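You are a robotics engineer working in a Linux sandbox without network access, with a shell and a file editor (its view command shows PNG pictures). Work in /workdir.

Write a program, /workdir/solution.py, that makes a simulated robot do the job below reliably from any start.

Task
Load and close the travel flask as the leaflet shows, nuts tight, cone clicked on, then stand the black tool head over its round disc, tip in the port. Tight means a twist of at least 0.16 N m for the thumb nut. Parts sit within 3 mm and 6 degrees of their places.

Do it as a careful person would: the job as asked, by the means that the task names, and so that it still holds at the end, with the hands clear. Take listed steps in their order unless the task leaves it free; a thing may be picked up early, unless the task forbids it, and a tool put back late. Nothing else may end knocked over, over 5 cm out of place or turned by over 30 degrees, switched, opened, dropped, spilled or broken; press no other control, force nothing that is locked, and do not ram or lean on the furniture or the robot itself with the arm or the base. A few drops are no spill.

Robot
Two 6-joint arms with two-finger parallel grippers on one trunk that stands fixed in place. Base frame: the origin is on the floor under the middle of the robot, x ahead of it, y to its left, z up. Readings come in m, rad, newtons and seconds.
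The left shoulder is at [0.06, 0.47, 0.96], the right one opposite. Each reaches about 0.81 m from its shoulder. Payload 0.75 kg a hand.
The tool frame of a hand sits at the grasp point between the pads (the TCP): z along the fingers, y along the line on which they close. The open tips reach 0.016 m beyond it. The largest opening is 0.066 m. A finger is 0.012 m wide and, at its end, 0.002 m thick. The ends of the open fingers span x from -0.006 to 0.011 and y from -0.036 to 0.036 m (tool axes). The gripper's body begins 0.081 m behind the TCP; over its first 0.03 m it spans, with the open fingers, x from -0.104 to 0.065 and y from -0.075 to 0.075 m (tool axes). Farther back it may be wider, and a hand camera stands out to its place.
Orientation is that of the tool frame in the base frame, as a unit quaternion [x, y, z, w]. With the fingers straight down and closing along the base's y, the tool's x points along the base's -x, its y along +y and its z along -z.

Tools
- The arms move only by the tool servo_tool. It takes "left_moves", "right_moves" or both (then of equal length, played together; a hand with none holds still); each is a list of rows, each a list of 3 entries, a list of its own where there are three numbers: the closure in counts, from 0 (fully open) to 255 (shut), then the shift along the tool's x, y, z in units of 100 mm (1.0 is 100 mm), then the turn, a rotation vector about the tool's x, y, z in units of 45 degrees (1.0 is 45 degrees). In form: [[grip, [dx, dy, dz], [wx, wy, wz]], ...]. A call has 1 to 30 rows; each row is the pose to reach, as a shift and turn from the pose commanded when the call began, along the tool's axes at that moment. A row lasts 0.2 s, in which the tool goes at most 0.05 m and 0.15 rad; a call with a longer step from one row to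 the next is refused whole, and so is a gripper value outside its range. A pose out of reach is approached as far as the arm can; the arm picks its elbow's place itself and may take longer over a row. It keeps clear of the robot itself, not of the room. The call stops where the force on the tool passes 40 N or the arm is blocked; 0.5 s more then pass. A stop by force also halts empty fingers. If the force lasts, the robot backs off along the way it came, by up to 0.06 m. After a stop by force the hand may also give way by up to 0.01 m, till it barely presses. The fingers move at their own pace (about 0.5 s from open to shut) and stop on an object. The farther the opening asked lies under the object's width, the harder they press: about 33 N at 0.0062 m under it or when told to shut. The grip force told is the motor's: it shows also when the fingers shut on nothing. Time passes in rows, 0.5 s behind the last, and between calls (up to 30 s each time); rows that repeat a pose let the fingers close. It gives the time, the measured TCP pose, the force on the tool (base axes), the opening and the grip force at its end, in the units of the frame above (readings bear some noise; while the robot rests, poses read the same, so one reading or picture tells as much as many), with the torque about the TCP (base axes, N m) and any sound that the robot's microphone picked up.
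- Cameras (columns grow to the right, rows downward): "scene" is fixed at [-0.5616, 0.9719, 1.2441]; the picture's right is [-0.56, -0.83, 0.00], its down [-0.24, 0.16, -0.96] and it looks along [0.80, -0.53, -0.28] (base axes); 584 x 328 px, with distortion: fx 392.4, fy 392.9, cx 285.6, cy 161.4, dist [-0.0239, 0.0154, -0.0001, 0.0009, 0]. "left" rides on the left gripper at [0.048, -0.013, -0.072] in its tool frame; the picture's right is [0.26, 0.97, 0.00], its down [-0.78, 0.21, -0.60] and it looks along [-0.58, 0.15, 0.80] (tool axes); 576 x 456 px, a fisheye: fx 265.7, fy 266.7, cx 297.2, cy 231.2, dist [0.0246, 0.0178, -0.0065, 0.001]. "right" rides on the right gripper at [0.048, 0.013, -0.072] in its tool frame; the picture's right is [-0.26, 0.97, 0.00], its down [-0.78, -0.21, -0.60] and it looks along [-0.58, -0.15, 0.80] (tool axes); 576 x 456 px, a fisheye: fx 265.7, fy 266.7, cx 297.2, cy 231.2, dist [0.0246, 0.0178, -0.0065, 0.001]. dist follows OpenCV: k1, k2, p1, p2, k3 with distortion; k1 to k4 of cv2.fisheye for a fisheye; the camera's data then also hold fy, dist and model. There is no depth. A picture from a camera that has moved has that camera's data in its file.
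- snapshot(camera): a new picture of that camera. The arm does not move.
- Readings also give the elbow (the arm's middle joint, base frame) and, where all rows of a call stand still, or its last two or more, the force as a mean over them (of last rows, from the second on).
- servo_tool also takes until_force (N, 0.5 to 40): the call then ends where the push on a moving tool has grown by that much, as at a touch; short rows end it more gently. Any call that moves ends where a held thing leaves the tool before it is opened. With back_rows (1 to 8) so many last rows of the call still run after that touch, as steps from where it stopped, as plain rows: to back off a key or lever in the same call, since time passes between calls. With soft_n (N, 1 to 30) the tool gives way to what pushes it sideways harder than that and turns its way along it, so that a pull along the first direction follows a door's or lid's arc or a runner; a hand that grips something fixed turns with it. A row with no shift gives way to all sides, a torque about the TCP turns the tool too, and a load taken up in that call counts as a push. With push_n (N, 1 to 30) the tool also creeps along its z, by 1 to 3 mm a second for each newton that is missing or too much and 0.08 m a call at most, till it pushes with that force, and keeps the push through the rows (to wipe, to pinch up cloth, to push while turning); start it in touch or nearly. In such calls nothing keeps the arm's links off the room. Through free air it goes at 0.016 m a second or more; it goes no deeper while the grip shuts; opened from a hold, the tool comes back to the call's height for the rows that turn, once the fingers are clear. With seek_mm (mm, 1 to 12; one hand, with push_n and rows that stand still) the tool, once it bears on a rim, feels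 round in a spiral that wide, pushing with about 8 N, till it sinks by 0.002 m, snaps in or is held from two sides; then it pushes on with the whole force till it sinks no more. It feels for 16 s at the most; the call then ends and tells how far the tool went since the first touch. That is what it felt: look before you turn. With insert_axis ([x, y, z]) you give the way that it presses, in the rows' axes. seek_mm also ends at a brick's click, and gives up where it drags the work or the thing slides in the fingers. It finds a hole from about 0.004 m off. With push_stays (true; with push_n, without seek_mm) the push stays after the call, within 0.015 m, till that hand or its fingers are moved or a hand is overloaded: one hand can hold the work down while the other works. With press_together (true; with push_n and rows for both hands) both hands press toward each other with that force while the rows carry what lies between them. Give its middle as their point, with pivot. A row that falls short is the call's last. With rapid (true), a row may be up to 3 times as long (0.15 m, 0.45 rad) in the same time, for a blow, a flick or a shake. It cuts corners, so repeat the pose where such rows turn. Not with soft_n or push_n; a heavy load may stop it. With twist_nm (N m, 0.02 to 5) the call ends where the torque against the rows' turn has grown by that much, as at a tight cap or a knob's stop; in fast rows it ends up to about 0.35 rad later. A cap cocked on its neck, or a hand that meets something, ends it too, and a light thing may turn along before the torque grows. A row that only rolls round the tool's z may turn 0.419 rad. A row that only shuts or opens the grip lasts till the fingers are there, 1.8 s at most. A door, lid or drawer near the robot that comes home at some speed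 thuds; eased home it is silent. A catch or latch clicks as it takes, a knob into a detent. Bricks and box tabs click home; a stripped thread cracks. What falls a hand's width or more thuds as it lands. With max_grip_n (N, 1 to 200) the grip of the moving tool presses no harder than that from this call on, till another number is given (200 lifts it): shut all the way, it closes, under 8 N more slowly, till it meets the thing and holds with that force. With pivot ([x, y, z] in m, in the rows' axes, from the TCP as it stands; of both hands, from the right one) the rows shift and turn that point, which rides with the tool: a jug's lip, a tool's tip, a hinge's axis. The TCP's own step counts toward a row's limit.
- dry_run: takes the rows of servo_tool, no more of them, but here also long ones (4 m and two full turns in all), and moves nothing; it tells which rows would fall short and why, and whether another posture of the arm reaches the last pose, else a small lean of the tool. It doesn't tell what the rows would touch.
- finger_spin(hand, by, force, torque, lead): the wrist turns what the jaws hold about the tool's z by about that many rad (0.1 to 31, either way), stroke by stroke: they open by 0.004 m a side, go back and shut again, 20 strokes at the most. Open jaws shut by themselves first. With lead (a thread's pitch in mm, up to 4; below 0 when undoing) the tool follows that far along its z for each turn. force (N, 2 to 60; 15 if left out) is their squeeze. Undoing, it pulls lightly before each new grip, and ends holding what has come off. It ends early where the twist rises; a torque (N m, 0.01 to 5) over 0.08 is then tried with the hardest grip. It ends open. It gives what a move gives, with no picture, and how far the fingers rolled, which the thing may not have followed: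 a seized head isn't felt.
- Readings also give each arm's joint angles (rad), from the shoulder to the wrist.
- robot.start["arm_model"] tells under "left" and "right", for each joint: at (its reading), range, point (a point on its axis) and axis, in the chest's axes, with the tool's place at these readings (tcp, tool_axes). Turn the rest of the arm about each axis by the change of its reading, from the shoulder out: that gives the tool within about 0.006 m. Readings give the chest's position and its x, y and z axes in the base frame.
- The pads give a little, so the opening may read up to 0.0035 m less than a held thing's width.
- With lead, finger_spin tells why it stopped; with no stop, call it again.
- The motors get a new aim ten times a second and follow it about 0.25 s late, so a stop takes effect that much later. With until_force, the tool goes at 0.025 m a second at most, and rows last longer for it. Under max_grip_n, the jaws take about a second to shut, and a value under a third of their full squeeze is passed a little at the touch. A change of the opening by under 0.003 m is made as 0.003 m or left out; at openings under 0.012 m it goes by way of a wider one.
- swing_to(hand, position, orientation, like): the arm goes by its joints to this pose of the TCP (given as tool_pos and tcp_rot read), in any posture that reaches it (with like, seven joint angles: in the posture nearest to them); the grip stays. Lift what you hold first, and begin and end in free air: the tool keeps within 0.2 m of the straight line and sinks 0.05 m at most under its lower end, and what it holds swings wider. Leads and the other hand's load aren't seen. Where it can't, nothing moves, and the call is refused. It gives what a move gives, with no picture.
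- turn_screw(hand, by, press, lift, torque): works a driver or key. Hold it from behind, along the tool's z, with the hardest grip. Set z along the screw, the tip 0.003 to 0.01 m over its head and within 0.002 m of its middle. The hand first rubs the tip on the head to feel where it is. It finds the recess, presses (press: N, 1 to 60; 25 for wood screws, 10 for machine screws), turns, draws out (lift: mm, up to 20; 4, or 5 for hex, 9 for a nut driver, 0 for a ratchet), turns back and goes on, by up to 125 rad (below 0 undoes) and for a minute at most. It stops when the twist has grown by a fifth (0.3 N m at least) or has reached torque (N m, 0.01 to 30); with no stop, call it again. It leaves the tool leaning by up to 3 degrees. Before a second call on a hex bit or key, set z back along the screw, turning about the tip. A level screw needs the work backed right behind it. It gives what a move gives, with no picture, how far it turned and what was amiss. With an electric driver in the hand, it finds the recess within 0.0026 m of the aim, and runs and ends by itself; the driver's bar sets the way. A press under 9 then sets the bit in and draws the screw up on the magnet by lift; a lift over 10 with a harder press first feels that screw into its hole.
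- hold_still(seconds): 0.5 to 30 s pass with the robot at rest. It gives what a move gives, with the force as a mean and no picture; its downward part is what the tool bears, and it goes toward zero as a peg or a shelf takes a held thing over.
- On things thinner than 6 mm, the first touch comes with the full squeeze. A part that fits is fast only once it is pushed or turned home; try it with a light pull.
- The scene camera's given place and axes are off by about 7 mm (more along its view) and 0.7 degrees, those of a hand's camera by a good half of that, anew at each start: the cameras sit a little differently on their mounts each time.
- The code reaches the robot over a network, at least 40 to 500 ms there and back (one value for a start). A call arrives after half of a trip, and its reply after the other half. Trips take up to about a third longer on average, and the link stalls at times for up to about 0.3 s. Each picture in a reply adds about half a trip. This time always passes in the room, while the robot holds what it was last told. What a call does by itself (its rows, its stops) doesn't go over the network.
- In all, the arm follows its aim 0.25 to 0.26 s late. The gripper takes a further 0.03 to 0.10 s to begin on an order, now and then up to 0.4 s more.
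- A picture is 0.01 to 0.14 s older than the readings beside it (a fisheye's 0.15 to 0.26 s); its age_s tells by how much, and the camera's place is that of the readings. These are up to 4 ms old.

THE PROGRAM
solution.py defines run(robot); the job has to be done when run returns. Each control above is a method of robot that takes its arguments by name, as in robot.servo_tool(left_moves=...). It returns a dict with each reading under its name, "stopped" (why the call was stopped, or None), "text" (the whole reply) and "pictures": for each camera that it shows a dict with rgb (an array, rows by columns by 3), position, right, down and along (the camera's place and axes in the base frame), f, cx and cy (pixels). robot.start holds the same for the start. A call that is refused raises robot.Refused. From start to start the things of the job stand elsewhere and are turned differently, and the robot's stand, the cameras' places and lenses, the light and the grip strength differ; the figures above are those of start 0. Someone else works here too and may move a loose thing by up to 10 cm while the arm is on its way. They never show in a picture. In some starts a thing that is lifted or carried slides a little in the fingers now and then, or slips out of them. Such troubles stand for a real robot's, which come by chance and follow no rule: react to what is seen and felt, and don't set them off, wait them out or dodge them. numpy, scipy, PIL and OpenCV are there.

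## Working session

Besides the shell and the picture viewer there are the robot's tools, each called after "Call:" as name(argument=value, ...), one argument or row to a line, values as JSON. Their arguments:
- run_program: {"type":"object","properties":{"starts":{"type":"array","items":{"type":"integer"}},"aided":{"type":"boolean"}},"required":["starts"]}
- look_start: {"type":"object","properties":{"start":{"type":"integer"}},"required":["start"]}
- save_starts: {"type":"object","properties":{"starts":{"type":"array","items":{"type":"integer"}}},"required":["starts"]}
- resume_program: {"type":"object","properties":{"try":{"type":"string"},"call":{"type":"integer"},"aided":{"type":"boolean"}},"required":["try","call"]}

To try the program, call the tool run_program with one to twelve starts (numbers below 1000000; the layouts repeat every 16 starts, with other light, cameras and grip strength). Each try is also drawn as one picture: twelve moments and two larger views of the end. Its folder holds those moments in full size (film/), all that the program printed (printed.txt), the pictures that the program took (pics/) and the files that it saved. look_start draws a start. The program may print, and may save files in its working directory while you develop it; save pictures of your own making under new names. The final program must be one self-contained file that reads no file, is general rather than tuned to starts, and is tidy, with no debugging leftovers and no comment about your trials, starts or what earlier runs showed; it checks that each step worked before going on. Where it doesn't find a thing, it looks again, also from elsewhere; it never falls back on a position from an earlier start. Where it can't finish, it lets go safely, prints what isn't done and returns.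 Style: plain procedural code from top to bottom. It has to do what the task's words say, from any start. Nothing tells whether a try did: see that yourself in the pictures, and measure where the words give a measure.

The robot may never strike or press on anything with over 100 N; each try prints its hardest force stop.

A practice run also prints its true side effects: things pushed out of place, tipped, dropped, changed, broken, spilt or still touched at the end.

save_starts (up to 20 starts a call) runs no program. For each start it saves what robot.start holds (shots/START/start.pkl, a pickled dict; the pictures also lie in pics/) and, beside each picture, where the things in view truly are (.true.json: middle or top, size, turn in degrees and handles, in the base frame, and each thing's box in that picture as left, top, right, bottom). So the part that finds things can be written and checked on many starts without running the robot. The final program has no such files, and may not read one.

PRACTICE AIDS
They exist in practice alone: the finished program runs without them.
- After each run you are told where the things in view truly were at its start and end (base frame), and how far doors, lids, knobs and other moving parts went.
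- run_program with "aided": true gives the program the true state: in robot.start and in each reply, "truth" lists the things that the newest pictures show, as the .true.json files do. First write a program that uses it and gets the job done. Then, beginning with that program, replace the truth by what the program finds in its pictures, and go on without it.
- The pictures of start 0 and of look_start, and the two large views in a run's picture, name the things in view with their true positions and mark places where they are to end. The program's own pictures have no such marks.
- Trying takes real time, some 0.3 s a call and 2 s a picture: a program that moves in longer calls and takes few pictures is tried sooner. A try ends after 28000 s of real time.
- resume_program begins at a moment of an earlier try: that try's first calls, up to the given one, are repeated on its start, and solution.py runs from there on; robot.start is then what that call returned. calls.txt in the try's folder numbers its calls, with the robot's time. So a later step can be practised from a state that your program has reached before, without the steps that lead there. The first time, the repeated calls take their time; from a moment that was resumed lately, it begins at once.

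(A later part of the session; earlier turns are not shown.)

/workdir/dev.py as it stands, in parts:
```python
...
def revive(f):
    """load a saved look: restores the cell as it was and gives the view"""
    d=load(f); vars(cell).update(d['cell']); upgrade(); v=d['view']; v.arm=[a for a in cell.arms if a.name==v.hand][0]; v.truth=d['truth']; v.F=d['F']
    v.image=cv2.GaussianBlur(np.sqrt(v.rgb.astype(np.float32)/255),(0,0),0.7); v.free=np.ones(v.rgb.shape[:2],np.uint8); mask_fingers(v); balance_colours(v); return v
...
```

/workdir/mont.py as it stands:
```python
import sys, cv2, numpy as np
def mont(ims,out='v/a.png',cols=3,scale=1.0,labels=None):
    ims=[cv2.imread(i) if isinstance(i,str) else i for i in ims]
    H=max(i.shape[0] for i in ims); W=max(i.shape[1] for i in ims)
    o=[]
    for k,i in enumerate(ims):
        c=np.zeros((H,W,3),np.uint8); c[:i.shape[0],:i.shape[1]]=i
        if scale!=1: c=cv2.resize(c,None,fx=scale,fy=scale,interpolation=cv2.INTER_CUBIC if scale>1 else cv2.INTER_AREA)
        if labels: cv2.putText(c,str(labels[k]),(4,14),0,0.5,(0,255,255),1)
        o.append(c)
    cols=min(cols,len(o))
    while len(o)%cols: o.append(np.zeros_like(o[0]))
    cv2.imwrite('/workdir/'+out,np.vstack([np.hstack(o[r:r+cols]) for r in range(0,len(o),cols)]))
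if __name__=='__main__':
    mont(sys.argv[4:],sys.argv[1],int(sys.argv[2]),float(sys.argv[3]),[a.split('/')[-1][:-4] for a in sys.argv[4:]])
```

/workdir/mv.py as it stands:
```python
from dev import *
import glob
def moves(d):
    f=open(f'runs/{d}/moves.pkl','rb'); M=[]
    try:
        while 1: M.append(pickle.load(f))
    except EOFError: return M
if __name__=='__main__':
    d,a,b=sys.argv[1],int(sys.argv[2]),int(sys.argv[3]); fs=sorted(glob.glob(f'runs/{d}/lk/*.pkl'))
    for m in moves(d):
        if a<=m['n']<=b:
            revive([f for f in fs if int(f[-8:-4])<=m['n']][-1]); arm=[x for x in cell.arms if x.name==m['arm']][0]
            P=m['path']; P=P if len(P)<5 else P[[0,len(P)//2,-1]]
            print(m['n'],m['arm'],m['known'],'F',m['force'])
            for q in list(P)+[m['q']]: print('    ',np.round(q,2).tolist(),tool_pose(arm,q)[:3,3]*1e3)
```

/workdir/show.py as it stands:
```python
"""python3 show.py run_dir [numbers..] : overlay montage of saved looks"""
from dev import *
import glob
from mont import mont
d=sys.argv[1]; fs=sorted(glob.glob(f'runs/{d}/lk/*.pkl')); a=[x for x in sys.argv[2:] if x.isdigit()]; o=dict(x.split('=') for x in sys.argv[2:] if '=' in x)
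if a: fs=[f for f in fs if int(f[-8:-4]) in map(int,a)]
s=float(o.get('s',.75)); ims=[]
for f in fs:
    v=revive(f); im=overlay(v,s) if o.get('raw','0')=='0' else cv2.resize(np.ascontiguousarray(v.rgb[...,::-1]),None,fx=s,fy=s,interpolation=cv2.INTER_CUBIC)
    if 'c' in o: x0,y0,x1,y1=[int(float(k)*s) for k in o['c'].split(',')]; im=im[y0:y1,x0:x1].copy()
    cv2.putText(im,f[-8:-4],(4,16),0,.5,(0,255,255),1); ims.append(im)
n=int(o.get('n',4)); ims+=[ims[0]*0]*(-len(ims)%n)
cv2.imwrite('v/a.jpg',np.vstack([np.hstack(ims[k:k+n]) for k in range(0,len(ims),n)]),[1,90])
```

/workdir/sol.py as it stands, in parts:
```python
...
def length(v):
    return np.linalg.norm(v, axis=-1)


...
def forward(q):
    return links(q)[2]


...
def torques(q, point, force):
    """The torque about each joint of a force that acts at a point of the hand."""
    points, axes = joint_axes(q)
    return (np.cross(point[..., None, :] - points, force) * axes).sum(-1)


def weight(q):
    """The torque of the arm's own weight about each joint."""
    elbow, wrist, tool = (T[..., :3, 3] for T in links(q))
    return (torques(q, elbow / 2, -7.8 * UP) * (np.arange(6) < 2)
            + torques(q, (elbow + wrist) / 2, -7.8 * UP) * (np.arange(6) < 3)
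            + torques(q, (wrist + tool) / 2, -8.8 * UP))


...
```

```bash
cd /workdir && W=150 ./S 026_start47 | sed -n '14,50p'; ./R 026_start47 690 760 170 | head -50
```

```text
124 search purple puck [-16. -125.1 -0.1] lean 0.8 az -143 sup 0.77 col 0.76 n 124
124 plan purple puck 0 True cost 0.13 to [-17.6 31.2 36. ] 0 lean 1
131 search purple puck [-16.4 -126.9 -2.8] lean 0.2 az -50 sup 0.68 col 0.17 n 49
135 search purple puck [-16.3 -127. -2.9] lean 0.2 az -37 sup 0.66 col 0.17 n 108
138 search purple puck [-16.1 -125.1 -0. ] lean 0.7 az -150 sup 0.80 col 0.76 n 124
138 plan purple puck 0 True cost 0.12 to [-17.6 31.2 36. ] 0 lean 1
145 search purple puck [-16.4 -128.1 -3.8] lean 0.7 az 15 sup 0.67 col 0.14 n 45
149 search purple puck [-16.2 -126.6 -2.1] lean 0.3 az -85 sup 0.65 col 0.14 n 102
152 search purple puck [-16.1 -125.1 0.2] lean 0.6 az -173 sup 0.72 col 0.76 n 124
152 plan purple puck 0 True cost 0.07 to [-17.6 31.2 36. ] 0 lean 1
159 search purple puck [-16.4 -127.2 -3. ] lean 0.4 az -3 sup 0.70 col 0.17 n 49
163 search purple puck [-16.2 -126.7 -2.5] lean 0.2 az -71 sup 0.67 col 0.16 n 108
166 search purple puck [-16.1 -125.1 0. ] lean 0.8 az -152 sup 0.78 col 0.77 n 124
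166 plan purple puck 0 True cost 0.12 to [-17.6 31.2 36. ] 0 lean 1
173 search purple puck [-16.2 -127.2 -3. ] lean 0.3 az -18 sup 0.69 col 0.20 n 53
173 plan purple puck 0 True cost 0.53 to [-17.6 31.2 36. ] 0 lean 0
191 SLID purple puck [-20.9 31.4 47.5] lean 8.4 az 137 sup 0.51 col 0.66 n 72 chg [-1.3 -1.6 1.4 -1.7 -8.9 0. ]
194 SLID purple puck [-20.4 30.8 47.5] lean 5.6 az 124 sup 0.60 col 0.52 n 90 chg [-1.4 -2.1 0.2 -2.4 -5.2 0. ]
209 ! servo_tool None | the left tool went since the first touch: [-0.0037, -0.0003, -0.0034]
209 sought purple puck [-5.5 -4.9 3.6 0.9 0.2 1.9]
215 SLID purple puck [-20.2 30.1 43.6] lean 5.7 az -26 sup 0.63 col 0.56 n 89 chg [2. 1.9 2.4 -0.8 5. -0. ]
220 ! servo_tool None | the left tool went since the first touch: [0.0005, 0.0012, -0.0016]
220 sought purple puck [-4.2 -0.7 2.6 -1. 1.9 -1.7]
231 ! servo_tool None | the left tool went since the first touch: [-0.0027, -0.0002, 0.001]
231 sought purple puck [-1.1 -3.1 3.8 0.8 -3.1 1.7]
235 == load the purple puck
235 plan orange puck 1 False cost 1.74 to [-19.6 -125.1 0. ] 0 lean 24
258 plan orange puck 0 True cost 0.32 to [35.7 -0.2 36. ] 0 lean 0
267 search orange puck [-18.1 -123.3 -0.1] lean 1.0 az -160 sup 0.69 col 0.17 n 42
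271 search orange puck [-18.4 -124.8 -2.5] lean 0.4 az -32 sup 0.70 col 0.17 n 95
271 plan orange puck 0 True cost 0.44 to [35.7 -0.2 36. ] 0 lean 0
278 search orange puck [-18.8 -125. -2.5] lean 0.9 az -12 sup 0.65 col 0.16 n 41
282 search orange puck [-18.3 -124.6 -2.1] lean 0.4 az -75 sup 0.68 col 0.15 n 91
285 search orange puck [-17.6 -123. -0.2] lean 1.1 az -167 sup 0.74 col 0.78 n 124
285 plan orange puck 0 True cost 0.32 to [35.7 -0.2 36. ] 0 lean 1
292 search orange puck [-18.2 -123.8 -0.8] lean 0.6 az -137 sup 0.69 col 0.16 n 42
296 search orange puck [-18.3 -124.2 -1.5] lean 0.5 az -89 sup 0.70 col 0.16 n 93
691 in hand disc [-6.9 1.5 102.1] lean 0.6 az -40 sup 0.76 col 0.73 n 108 chg [-0.1 0. -0.1 -0. 0.2 0.] | t-e [0.8 -0.4 0.] tilt 1
691 hover disc [0.2 -0.6]
692 sunk disc [0.7 -0.4 -0.2 -0. -0.2 0.1]
692 force disc [7.2 -7.8 -0.9]
696 refit disc [-7.6 1.6 93.3] lean 0.1 az -137 sup 0.76 col 0.92 n 126 chg [-0.2 -0.1 -0.5 0.1 0.3 -0.1] | t-e [0.6 -0.6 0.8] tilt 0
696 == checkpoint 696 lay the disc in
696 plan cone 0 last True cost 0.60 to [-7.6 1.6 103.] 0 lean 1
701 refit cone [-99.5 -156.8 -0.5] lean 0.0 az 26 sup 0.71 col 0.81 n 99 chg [-0.1 -0.3 -0.6 -0.3 -0.7 0.] | t-e [0.5 -0.2 -0.4] tilt 0
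704 refit cone [-99.3 -156.8 -0.5] lean 0.0 az -20 sup 0.72 col 0.80 n 98 chg [0.2 -0. -0.1 0. 0. -0.] | t-e [0.3 -0.2 -0.4] tilt 0
705 grip cone [-0.4 -0.1 1.2 -0.1 0.1 -0.]
709 in hand cone [-102.1 -158.4 29.7] lean 0.8 az 28 sup 0.68 col 0.82 n 89 chg [-1.8 0. 0.1 -0.7 0.4 0.] | t-e [0.9 -0.7 0.4] tilt 1
712 in hand cone [-6.8 3.3 132.4] lean 0.6 az -70 sup 0.76 col 0.66 n 90 chg [0.2 0.2 -0.4 0.3 0.2 0.] | t-e [0.8 -0.1 -0.3] tilt 0
715 in hand cone [-8.6 0.9 116.2] lean 0.3 az -14 sup 0.77 col 0.98 n 90 chg [-0. -0. 0. -0. -0.1 -0.] | t-e [0.5 -0.9 -0.1] tilt 0
715 hover cone [-1. -0.8]
718 in hand cone [-8.3 2. 116.6] lean 0.2 az -75 sup 0.77 col 0.98 n 89 chg [0. -0. 0. -0.1 0.1 -0.] | t-e [0.3 -0.9 0.5] tilt 0
718 hover cone [-0.7 0.3]
719 sunk cone [0.4 0. -0.5 0.1 0.2 -0.1]
719 force cone [0.8 -0.7 5.]
723 refit cone [-7.5 1.1 103.1] lean 2.0 az 158 sup 0.76 col 0.96 n 99 chg [0. -0.3 0.6 0.6 -2.1 0.1] | t-e [0.9 -0.3 0.] tilt 0
730 ! servo_tool None | heard: snap
730 pressed [2.4 -1.5 20.8] [-5.9 -0.5 146.]
733 == checkpoint 733 click the cone on
733 plan tool head 0 last True cost 6.21 to [-7.9 1.3 84.8] 0 lean 50
738 refit tool head [188. -275.9 -0.3] lean 81.8 az 89 sup 0.56 col 0.88 n 231 chg [-1.1 -0.8 -0.8 0.5 -0.2 0.] | t-e [0.9 0.4 4.1] tilt 83
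741 refit tool head [187.6 -277. 0.4] lean 82.1 az 89 sup 0.48 col 0.84 n 187 chg [-0.5 -0.8 -1. -0.2 0.2 -0.] | t-e [1.2 1.4 3.8] tilt 83
742 grip tool head [1. -0.8 -0.8 0.1 0.1 -0.1]
746 in hand tool head [186.4 -273.9 8.6] lean 81.9 az 88 sup 0.61 col 0.80 n 128 chg [1.4 0.6 1.4 -0.1 1. 0.] | t-e [0.1 -0.7 4.5] tilt 82
747 ! servo_tool stopped in row 6 (left hand): the force on the tool passed its limit at 40 N (the readings are from after the stop); the commanded pose is now the measur
749 in hand tool head [173.8 -269.8 -5.7] lean 78.6 az 85 sup 0.53 col 0.72 n 126 chg [-3.9 4.1 -1.8 2.2 1.6 0.] | t-e [-0.3 1.4 6.4] tilt 85
750 ! servo_tool stopped in row 9 (left hand): the force on the tool passed its limit at 40 N (the readings are from after the stop); the commanded pose is now the measur
752 in hand tool head [138.3 -247.6 -6.6] lean 76.4 az 82 sup 0.54 col 0.81 n 130 chg [-16. -2.3 2.4 -1.4 9.1 -0.2] | t-e [-0.4 -1.4 5.8] tilt 79
752 hover tool head [146.2 -248.9]
756 in hand tool head [-4.2 -1.1 122.2] lean 2.6 az 117 sup 0.43 col 0.45 n 138 chg [-1.4 -6.3 -0.3 -3.3 1.7 -0.4] | t-e [1.1 -8.6 -6.6] tilt 4
756 SLID tool head [-1.8 6.1 117.] lean 4.5 az -132 sup 0.67 col 0.58 n 107 chg [6. -5.2 -5.5 -2.3 -4.1 -0.2]
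756 hover tool head [6.1 4.8]
759 in hand tool head [-8.3 2.5 125.7] lean 0.8 az -53 sup 0.60 col 0.56 n 107 chg [1. 0.2 0. 0.1 -0.5 0.] | t-e [2.6 -6.5 -1.2] tilt 1
759 hover tool head [-0.4 1.2]
```

```bash
cd /workdir && for s in 32 33 39 45; do grep -n "tool head" runs/026_start$s/log.txt | sed -e 's/  */ /g' | cut -c1-200 | tail -n +3 | head -14; echo; done
```

```text
187:[505 1186s] refit tool head [ 186.5 -275.7 2.1] lean 83.1 az 89 sup 0.54 col 0.72 n 221 chg [ 0.3 -2.8 -1. -0.5 -0.3 0. ] | true-est [ 1.1 -0.1 3.8] tilt 83
188:[508 1191s] refit tool head [ 186.3 -275.5 2.2] lean 82.9 az 89 sup 0.59 col 0.78 n 185 chg [-0.3 -0.1 0.2 0.2 -0. 0. ] | true-est [ 1.4 -0.3 3.3] tilt 83
189:[510 1195s] grip tool head [-0.6 -0.6 -0.3 -0.1 -0.2 0. ]
190:[514 1201s] in hand tool head [ 185.4 -273.3 21.9] lean 82.2 az 89 sup 0.55 col 0.81 n 126 chg [-0.5 -0. -0.1 0. 0.2 0. ] | true-est [ 1.5 -0.3 3.5] tilt 82
191:[518 1210s] in hand tool head [ -2.6 3.8 149.4] lean 0.7 az -56 sup 0.60 col 0.80 n 126 chg [-1.5 0.4 -0.6 0.1 0.5 0. ] | true-est [ 0.9 -3.8 0.1] tilt 1
192:[521 1214s] in hand tool head [ -4. 2.3 127.3] lean 1.0 az -16 sup 0.67 col 0.79 n 119 chg [ 1. -0.7 0.6 -0.2 -0.3 -0. ] | true-est [ 1.5 -3.9 -0.8] tilt 1
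193:[521 1214s] hover tool head [-1.9 -0.1]
194:[524 1218s] in hand tool head [ -3.7 2.3 129. ] lean 0.6 az -2 sup 0.63 col 0.78 n 124 chg [-0.1 -0. 0. 0. -0. -0. ] | true-est [ 1.7 -4.3 -0.5] tilt 1
195:[524 1218s] hover tool head [-1.6 -0.1]
196:[527 1221s] in hand tool head [ -3.2 2. 130.1] lean 0.4 az 18 sup 0.66 col 0.78 n 124 chg [-0.2 -0. -0. -0. 0.1 0. ] | true-est [ 1.6 -4.2 -0.6] tilt 0
197:[527 1221s] hover tool head [-1.1 -0.4]
198:[529 1230s] sunk tool head [ 1.6 -1.9 -0.5 -0.4 -0.2 0.2]
199:[529 1230s] force tool head [-1.9 0.9 4.6]
200:[533 1236s] refit tool head [-1.5 4.4 84.1] lean 1.0 az -134 sup 0.62 col 0.76 n 185 chg [-3.5 1.5 -0.1 0.6 1.1 -0.2] | true-est [ 0.6 -5.2 0.4] tilt 0

230:[628 1348s] refit tool head [ 185.8 -276.5 0.8] lean 83.0 az 88 sup 0.49 col 0.67 n 190 chg [-0.4 -1.6 -0.8 -1. 0.3 -0. ] | true-est [1.6 0.8 4.8] tilt 83
231:[631 1351s] refit tool head [ 187.5 -276.5 1.4] lean 82.8 az 89 sup 0.51 col 0.56 n 164 chg [ 1.7 -0.6 0.2 0.2 -0.6 0. ] | true-est [0.8 0.7 4. ] tilt 83
232:[634 1356s] grip tool head [-0.9 -1.6 2.8 0.3 0.1 -0.2]
233:[638 1362s] in hand tool head [ 181.4 -279.4 21.5] lean 83.5 az 88 sup 0.53 col 0.45 n 137 chg [ 2.4 -1.1 -1.1 -0.5 -0.5 0. ] | true-est [0.5 0.5 3.1] tilt 84
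234:[643 1377s] in hand tool head [ 1.5 -2.5 142.9] lean 0.9 az 60 sup 0.53 col 0.82 n 136 chg [ 0.2 -0.6 0.6 -0.3 0.3 0. ] | true-est [-2.2 -3.8 -0.4] tilt 1
235:[646 1380s] in hand tool head [ 0.6 -1.8 129. ] lean 0.5 az 25 sup 0.54 col 0.84 n 135 chg [-0.3 -0.3 0.1 -0.1 0.1 0. ] | true-est [-2.3 -3.6 -0.5] tilt 1
236:[646 1380s] hover tool head [-0.1 -1.2]
237:[649 1384s] in hand tool head [ 0.6 -1.5 130.2] lean 0.5 az -7 sup 0.54 col 0.82 n 136 chg [ 0.2 0. -0.1 0. -0.1 -0. ] | true-est [-2.5 -4.4 -0.7] tilt 1
238:[649 1384s] hover tool head [-0. -0.9]
239:[651 1392s] sunk tool head [-1.2 -0.1 -0.5 0.1 0.4 -0.1]
240:[651 1392s] force tool head [-0.4 0.9 3.7]
241:[655 1396s] refit tool head [ 3.3 -0.3 83.4] lean 0.8 az 173 sup 0.52 col 0.77 n 137 chg [-1.5 -0. -0.9 0.1 0.4 0.1] | true-est [-2.9 -3.9 1.1] tilt 0
242:[655 1396s] == checkpoint 655 stand the tool head in the port

233:[701 1489s] refit tool head [ 186.1 -276.4 -0.3] lean 81.7 az 89 sup 0.53 col 0.53 n 239 chg [-0.4 0.3 -0.9 1.3 -0.6 0. ] | true-est [1.6 0.9 4. ] tilt 83
234:[704 1492s] refit tool head [ 187.8 -276.4 -1.2] lean 81.5 az 89 sup 0.52 col 0.51 n 214 chg [ 1.7 0.9 -0. 0.2 -0.7 -0. ] | true-est [1. 0.9 4.5] tilt 83
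235:[705 1494s] grip tool head [-0.1 -0.4 0.3 -0.1 0.2 0.1]
236:[709 1499s] in hand tool head [ 186.8 -277.5 22.4] lean 81.9 az 89 sup 0.56 col 0.48 n 171 chg [-0.8 0.8 -0. 0.2 0.1 0. ] | true-est [-0.1 0.9 4.6] tilt 84
237:[712 1506s] in hand tool head [ 55.8 -267.5 30.4] lean 81.3 az 135 sup 0.61 col 0.54 n 178 chg [-0.6 -1.2 0.1 -0.3 0.1 -0. ] | true-est [2.6 2.6 4.6] tilt 83
238:[714 1510s] sunk tool head [-1. -0.4 -1.1 -0.1 -0.2 0.2]
239:[714 1510s] force tool head [1.4 0. 0.6]
240:[716 1514s] plan tool head 1 last True cost 1.96 to [-0.9 -3. 84.8] 0 lean 12
241:[719 1519s] refit tool head [ 63. -261.8 9.9] lean 82.8 az 133 sup 0.59 col 0.86 n 201 chg [ 3.1 4.7 1.1 -1.7 -1. 0. ] | true-est [1.8 1.9 1.5] tilt 83
242:[722 1522s] refit tool head [ 63.2 -262. 10. ] lean 82.7 az 133 sup 0.58 col 0.77 n 187 chg [ 0.1 0. -0.2 0.1 0. 0. ] | true-est [1.7 2.2 1.3] tilt 83
243:[723 1524s] grip tool head [ 0.4 -0.5 1. 0.1 0. 0.1]
244:[727 1529s] in hand tool head [ 59.3 -266.8 51.7] lean 91.6 az 131 sup 0.59 col 0.82 n 153 chg [17.3 -2.6 1.3 -1.2 -9.1 0. ] | true-est [2.4 2.1 1.9] tilt 92
245:[732 1544s] in hand tool head [ 4. -0.3 153.5] lean 1.6 az -164 sup 0.41 col 0.84 n 150 chg [-5.4 -0.2 0.3 0. 1.8 0. ] | true-est [-4.5 -5. -0.9] tilt 1
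246:[732 1544s] SLID tool head [ -1.5 -1. 153.3] lean 0.4 az -59 sup 0.54 col 0.87 n 151 chg [ 0.1 0. 0.1 -0. 0.1 0. ]

204:[532 1104s] refit tool head [ 185.4 -275.7 2.3] lean 83.2 az 88 sup 0.53 col 0.52 n 240 chg [-1.6 -3.9 -1.2 -0.7 0.3 -0. ] | true-est [ 1.3 -0.1 3.8] tilt 83
205:[535 1108s] refit tool head [ 188.3 -276.4 -1.9] lean 81.4 az 89 sup 0.45 col 0.44 n 210 chg [ 3.4 3.7 -1. 1.7 -1.4 -0. ] | true-est [0.4 0.9 5. ] tilt 83
206:[538 1114s] grip tool head [-0.2 -3.4 1.3 0.4 -0.1 0.1]
207:[542 1119s] in hand tool head [ 191.1 -277.6 17.3] lean 74.2 az 83 sup 0.30 col -0.04 n 144 chg [-6.8 3. -0.9 1.4 3.8 0. ] | true-est [-21.6 4.4 -1.5] tilt 83
208:[546 1127s] in hand tool head [ 47.9 -272.6 29.3] lean 77.8 az 129 sup 0.26 col -0.15 n 138 chg [-3.7 -9.9 0.2 -6.4 3.6 -0. ] | true-est [-13.5 -15.1 4.1] tilt 93
209:[548 1132s] sunk tool head [ 3.4 -0.3 1.2 0.5 0.3 -0.1]
210:[548 1132s] force tool head [-1.8 -3.5 6. ]
211:[550 1137s] plan tool head 0 last True cost 1.84 to [-1.4 2. 84.8] 0 lean 10
212:[557 1154s] refit tool head [ 62.7 -268.9 7.7] lean 81.3 az 139 sup 0.23 col 0.36 n 226 chg [-2.9 -0.6 -6.3 3.3 -0.2 0. ] | true-est [-9.8 -9.3 2.3] tilt 83
213:[557 1154s] search tool head [ 46.8 -283.5 10.9] lean 82.9 az 135 sup 0.59 col 0.58 n 182
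214:[557 1154s] plan tool head 0 last True cost 1.88 to [-1.4 2. 84.8] 0 lean 12
215:[560 1159s] refit tool head [ 47.5 -282.9 8.4] lean 82.0 az 136 sup 0.56 col 0.71 n 210 chg [-1.2 2.4 -0.4 0.8 0.3 0. ] | true-est [2.1 1. 2.8] tilt 83
216:[563 1162s] refit tool head [ 47.3 -283.3 9.1] lean 82.3 az 136 sup 0.51 col 0.78 n 178 chg [ 0.3 -0.8 -0. -0.2 -0.2 -0. ] | true-est [2.3 1.3 2.5] tilt 83
217:[564 1165s] grip tool head [-0.3 0.2 -0.2 0. 0. -0.2]
```

```bash
cd /workdir && export OMP_NUM_THREADS=1 && ./R 026_start47 124 191 170 | head -50; python3 show.py 026_start47 128 131 135 138 s=0.6 n=4
```

```text
124 search purple puck [-16. -125.1 -0.1] lean 0.8 az -143 sup 0.77 col 0.76 n 124
124 plan purple puck 0 last True cost 0.13 to [-17.6 31.2 36.] 0 lean 1
128 refit purple puck [-16.2 -125.3 -0.6] lean 0.0 az -92 sup 0.53 col 0.48 n 79 chg [-0.2 -0.3 -0.5 -0.5 0.6 0.] | t-e [0.2 0.3 0.5] tilt 0
131 refit purple puck [-16.4 -125.6 -0.4] lean 0.0 az -123 sup 0.56 col 0.23 n 49 chg [-0.2 -0.3 0.2 -0. -0. 0.] | t-e [0.4 0.6 0.4] tilt 0
131 search purple puck [-16.4 -126.9 -2.8] lean 0.2 az -50 sup 0.68 col 0.17 n 49
135 search purple puck [-16.3 -127. -2.9] lean 0.2 az -37 sup 0.66 col 0.17 n 108
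138 search purple puck [-16.1 -125.1 -0.] lean 0.7 az -150 sup 0.80 col 0.76 n 124
138 plan purple puck 0 last True cost 0.12 to [-17.6 31.2 36.] 0 lean 1
142 refit purple puck [-16.4 -125.4 -0.6] lean 0.0 az -99 sup 0.60 col 0.52 n 82 chg [-0.3 -0.3 -0.5 -0.3 0.6 0.] | t-e [0.4 0.4 0.5] tilt 0
145 refit purple puck [-16.3 -125.7 -0.3] lean 0.0 az -89 sup 0.52 col 0.17 n 44 chg [0.1 -0.4 0.3 -0. 0. -0.] | t-e [0.3 0.7 0.2] tilt 0
145 search purple puck [-16.4 -128.1 -3.8] lean 0.7 az 15 sup 0.67 col 0.14 n 45
149 search purple puck [-16.2 -126.6 -2.1] lean 0.3 az -85 sup 0.65 col 0.14 n 102
152 search purple puck [-16.1 -125.1 0.2] lean 0.6 az -173 sup 0.72 col 0.76 n 124
152 plan purple puck 0 last True cost 0.07 to [-17.6 31.2 36.] 0 lean 1
156 refit purple puck [-16.6 -125. -0.2] lean 0.0 az -32 sup 0.63 col 0.50 n 82 chg [-0.5 0.1 -0.4 -0.1 0.6 0.] | t-e [0.6 -0. 0.1] tilt 0
159 refit purple puck [-16.4 -125.7 -0.4] lean 0.0 az -127 sup 0.56 col 0.23 n 49 chg [0.3 -0.7 -0.2 0. -0. -0.] | t-e [0.4 0.7 0.4] tilt 0
159 search purple puck [-16.4 -127.2 -3.] lean 0.4 az -3 sup 0.70 col 0.17 n 49
163 search purple puck [-16.2 -126.7 -2.5] lean 0.2 az -71 sup 0.67 col 0.16 n 108
166 search purple puck [-16.1 -125.1 0.] lean 0.8 az -152 sup 0.78 col 0.77 n 124
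166 plan purple puck 0 last True cost 0.12 to [-17.6 31.2 36.] 0 lean 1
170 refit purple puck [-16.2 -125.4 -0.6] lean 0.0 az -62 sup 0.55 col 0.49 n 81 chg [-0.1 -0.4 -0.7 -0.4 0.7 0.] | t-e [0.2 0.4 0.6] tilt 0
173 refit purple puck [-16.1 -125.7 -0.4] lean 0.0 az -136 sup 0.60 col 0.25 n 53 chg [0.1 -0.3 0.2 -0. -0. -0.] | t-e [0.1 0.7 0.4] tilt 0
173 search purple puck [-16.2 -127.2 -3.] lean 0.3 az -18 sup 0.69 col 0.20 n 53
173 plan purple puck 0 last True cost 0.53 to [-17.6 31.2 36.] 0 lean 0
176 refit purple puck [-16.3 -125.5 -0.6] lean 0.0 az -80 sup 0.59 col 0.51 n 82 chg [-0.1 1.6 2.3 -0.1 -0.3 -0.] | t-e [0.3 0.5 0.6] tilt 0
179 refit purple puck [-16.2 -125.7 -0.5] lean 0.0 az -116 sup 0.62 col 0.25 n 51 chg [0.1 -0.1 0.1 0. -0. 0.] | t-e [0.2 0.7 0.4] tilt 0
180 grip purple puck [-0.6 0.1 0.5 -0.2 -0. 0.1]
184 in hand purple puck [-16.5 -125.8 28.5] lean 1.0 az -16 sup 0.69 col 0.57 n 47 chg [0.3 -0.3 -0.1 -0.8 0.1 -0.] | t-e [0.2 0.9 0.5] tilt 0
188 in hand purple puck [-18.6 32.1 97.3] lean 1.2 az -106 sup 0.66 col 0.67 n 80 chg [-0.8 0.3 0.2 1.2 0.1 0.] | t-e [0.7 0.3 -0.4] tilt 1
191 in hand purple puck [-19.3 31.8 46.] lean 1.9 az -13 sup 0.54 col 0.50 n 80 chg [-0.2 -0.4 -0.1 -0.9 1.1 -0.] | t-e [0.6 0.3 -0.] tilt 1
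191 SLID purple puck [-20.9 31.4 47.5] lean 8.4 az 137 sup 0.51 col 0.66 n 72 chg [-1.3 -1.6 1.4 -1.7 -8.9 0.]
191 hover purple puck [-3.2 0.2]
```

View /workdir/v/a.jpg

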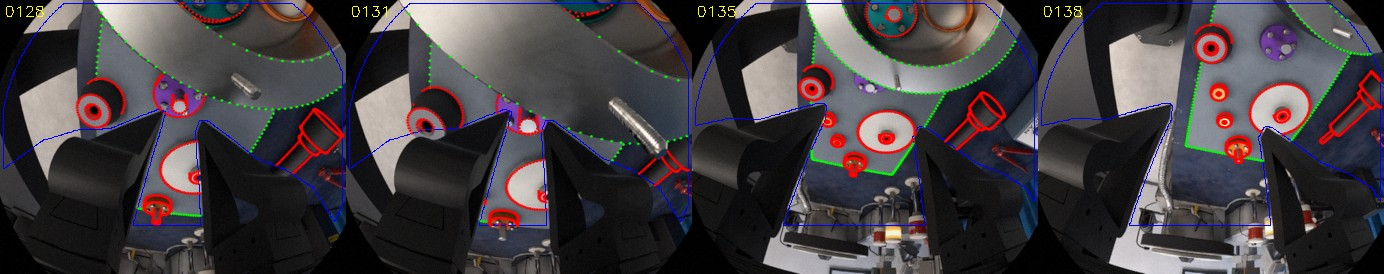

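```bash
cd /workdir && export OMP_NUM_THREADS=1 && cat > t15.py <<'E'
from mv import *
np.set_printoptions(precision=2)
for d,a,b in (('026_start32',509,519),('026_start33',633,644),('026_start39',704,733),('026_start47',742,757)):
    fs=sorted(glob.glob(f'runs/{d}/lk/*.pkl'))
    for m in moves(d):
        if a<=m['n']<=b:
            revive([f for f in fs if int(f[-8:-4])<=m['n']][-1]); arm=[x for x in cell.arms if x.name==m['arm']][0]
            q=m['q']; T=forward(q); w=weight(q); l=torques(q,T[:3,3],-5.5*UP)
            print(d[-2:],m['n'],m['arm'],m['part'],'q',q,'d %.3f'%length(T[:2,3]),'tq',(w+l)[[1,2,4]],'q-aim',((q-m['aim'])*1e3)[[1,2,4]],'F',m['force'])
E
python3 t15.py
```

```text
32 509 left None q [-0.75  1.11  0.63  0.27  0.83  0.84] d 0.702 tq [14.15  6.48  1.03] q-aim [  3.32  35.86 -13.6 ] F [-11.74  10.53   1.51]
32 510 left None q [-0.75  1.11  0.63  0.27  0.83  0.84] d 0.702 tq [14.15  6.48  1.03] q-aim [  3.85  34.03 -11.63] F [-11.23  10.13   1.57]
32 512 left tool head q [-0.75  1.09  0.58  0.26  0.91  0.87] d 0.700 tq [14.13  6.49  1.01] q-aim [61.14 27.06  2.94] F [ 1.83 -2.3  -9.09]
32 516 left tool head q [-1.06  0.66  0.98  1.15  2.09  1.29] d 0.456 tq [10.45  4.42 -0.53] q-aim [14.61  6.28 -5.54] F [ 0.53  0.54 -1.72]
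32 519 left tool head q [-1.06  0.68  1.03  1.11  2.06  1.23] d 0.456 tq [10.48  4.39 -0.65] q-aim [18.04  5.56 -1.99] F [ 1.16 -0.41 -0.92]
33 633 right None q [ 0.76  1.08  0.69 -0.53  1.    2.7 ] d 0.670 tq [13.73  6.12  0.58] q-aim [50.12 -2.75 -0.81] F [13.33 12.94 -3.13]
33 634 right None q [ 0.76  1.07  0.7  -0.53  1.    2.69] d 0.669 tq [13.71  6.11  0.57] q-aim [47.76  2.74 -2.23] F [14.08 13.19 -3.1 ]
33 636 right tool head q [ 0.76  1.05  0.67 -0.51  1.07  2.65] d 0.664 tq [13.66  6.11  0.56] q-aim [64.66 23.2   2.47] F [ 0.78  0.57 -9.12]
33 641 right tool head q [ 1.29  0.8   0.86 -1.43  1.18 -1.5 ] d 0.654 tq [12.82  6.16 -0.06] q-aim [60.68  8.24 -1.85] F [ 4.39 13.64 -5.37]
33 644 right tool head q [ 1.29  0.8   0.91 -1.45  1.17 -1.45] d 0.653 tq [12.8   6.14 -0.15] q-aim [46.49  5.53 -0.06] F [ 2.9  10.59 -3.37]
39 705 right None q [0.49 1.07 0.73 0.47 0.69 1.81] d 0.710 tq [14.13  6.53  1.03] q-aim [ 7.89 28.12 -8.78] F [-13.42  -7.03   1.77]
39 707 right tool head q [0.49 1.05 0.71 0.43 0.75 1.86] d 0.708 tq [14.09  6.57  1.05] q-aim [60.07 20.48  6.17] F [ 4.38  2.07 -9.03]
39 710 right tool head q [0.56 0.82 1.05 0.59 1.46 1.28] d 0.530 tq [11.7   4.93 -0.42] q-aim [19.17 10.77 -1.42] F [-8.18 -5.26 -2.95]
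39 713 right tool head q [0.56 0.86 1.06 0.59 1.42 1.25] d 0.532 tq [11.78  4.85 -0.44] q-aim [19.96  4.35  4.73] F [-3.53 -2.75 -2.02]
39 714 right tool head q [0.56 0.86 1.06 0.59 1.41 1.24] d 0.534 tq [11.8   4.87 -0.42] q-aim [20.81 -0.44  4.11] F [1.41 0.04 0.6 ]
39 716 right None q [0.52 0.85 0.96 0.59 1.52 1.26] d 0.538 tq [11.88  5.02 -0.38] q-aim [38.6  16.65 -4.46] F [ 0.4   0.6  -3.88]
39 717 right None q [ 0.83  0.58  1.33 -0.14  1.11  1.75] d 0.523 tq [10.96  5.39  0.24] q-aim [ 9.51  2.9  -1.14] F [1.11 0.52 2.53]
39 720 right None q [ 0.83  0.67  1.29 -0.17  1.08  1.79] d 0.534 tq [11.33  5.3   0.2 ] q-aim [ 9.95 14.21  3.27] F [-6.01 -6.69  0.9 ]
39 723 right None q [ 0.82  0.69  1.3  -0.17  1.05  1.79] d 0.535 tq [11.38  5.23  0.2 ] q-aim [9.21 4.12 0.97] F [-0.86 -0.81  2.02]
39 725 right tool head q [ 0.82  0.65  1.27 -0.16  1.12  1.77] d 0.533 tq [11.31  5.34  0.19] q-aim [47.82 23.73 -2.76] F [ 0.19  1.2  -8.93]
39 730 right tool head q [ 1.2   0.84  0.75 -1.35  1.11 -1.62] d 0.674 tq [13.17  6.33  0.15] q-aim [14.46 17.45  0.09] F [ 0.09  0.49 -1.38]
39 733 right tool head q [ 1.2   0.85  0.82 -1.39  1.1  -1.55] d 0.673 tq [13.18  6.29 -0.02] q-aim [21.34  7.97  0.85] F [ 1.34  2.28 -1.06]
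47 742 left None q [-0.67  1.14  0.67  0.2   0.46 -2.15] d 0.742 tq [14.55  6.81  1.47] q-aim [ 8.31 21.42 -0.5 ] F [-12.41   9.64   3.31]
47 744 left tool head q [-0.67  1.13  0.65  0.17  0.52 -2.12] d 0.740 tq [14.54  6.82  1.45] q-aim [82.49 12.7  10.17] F [ 17.94 -15.58 -12.51]
47 747 left tool head q [-0.68  1.13  0.65  0.19  0.57 -2.11] d 0.732 tq [14.46  6.74  1.37] q-aim [31.5  13.87  6.47] F [ 3.2 -2.1 -1.6]
47 750 left tool head q [-0.72  1.04  0.76  0.35  0.74 -2.21] d 0.698 tq [13.98  6.46  1.04] q-aim [30.56 13.39  4.96] F [-1.7  1.9 -2.4]
47 754 left tool head q [-0.99  0.8   0.86  1.17  2.02 -1.84] d 0.492 tq [11.2   4.52 -0.49] q-aim [51.97 19.23 -9.49] F [  7.17 -10.43  -5.4 ]
47 757 left tool head q [-0.97  0.79  0.8   1.11  2.03 -1.78] d 0.491 tq [11.18  4.57 -0.42] q-aim [ 45.46  31.76 -11.08] F [ 0.62 -0.64 -7.59]
```

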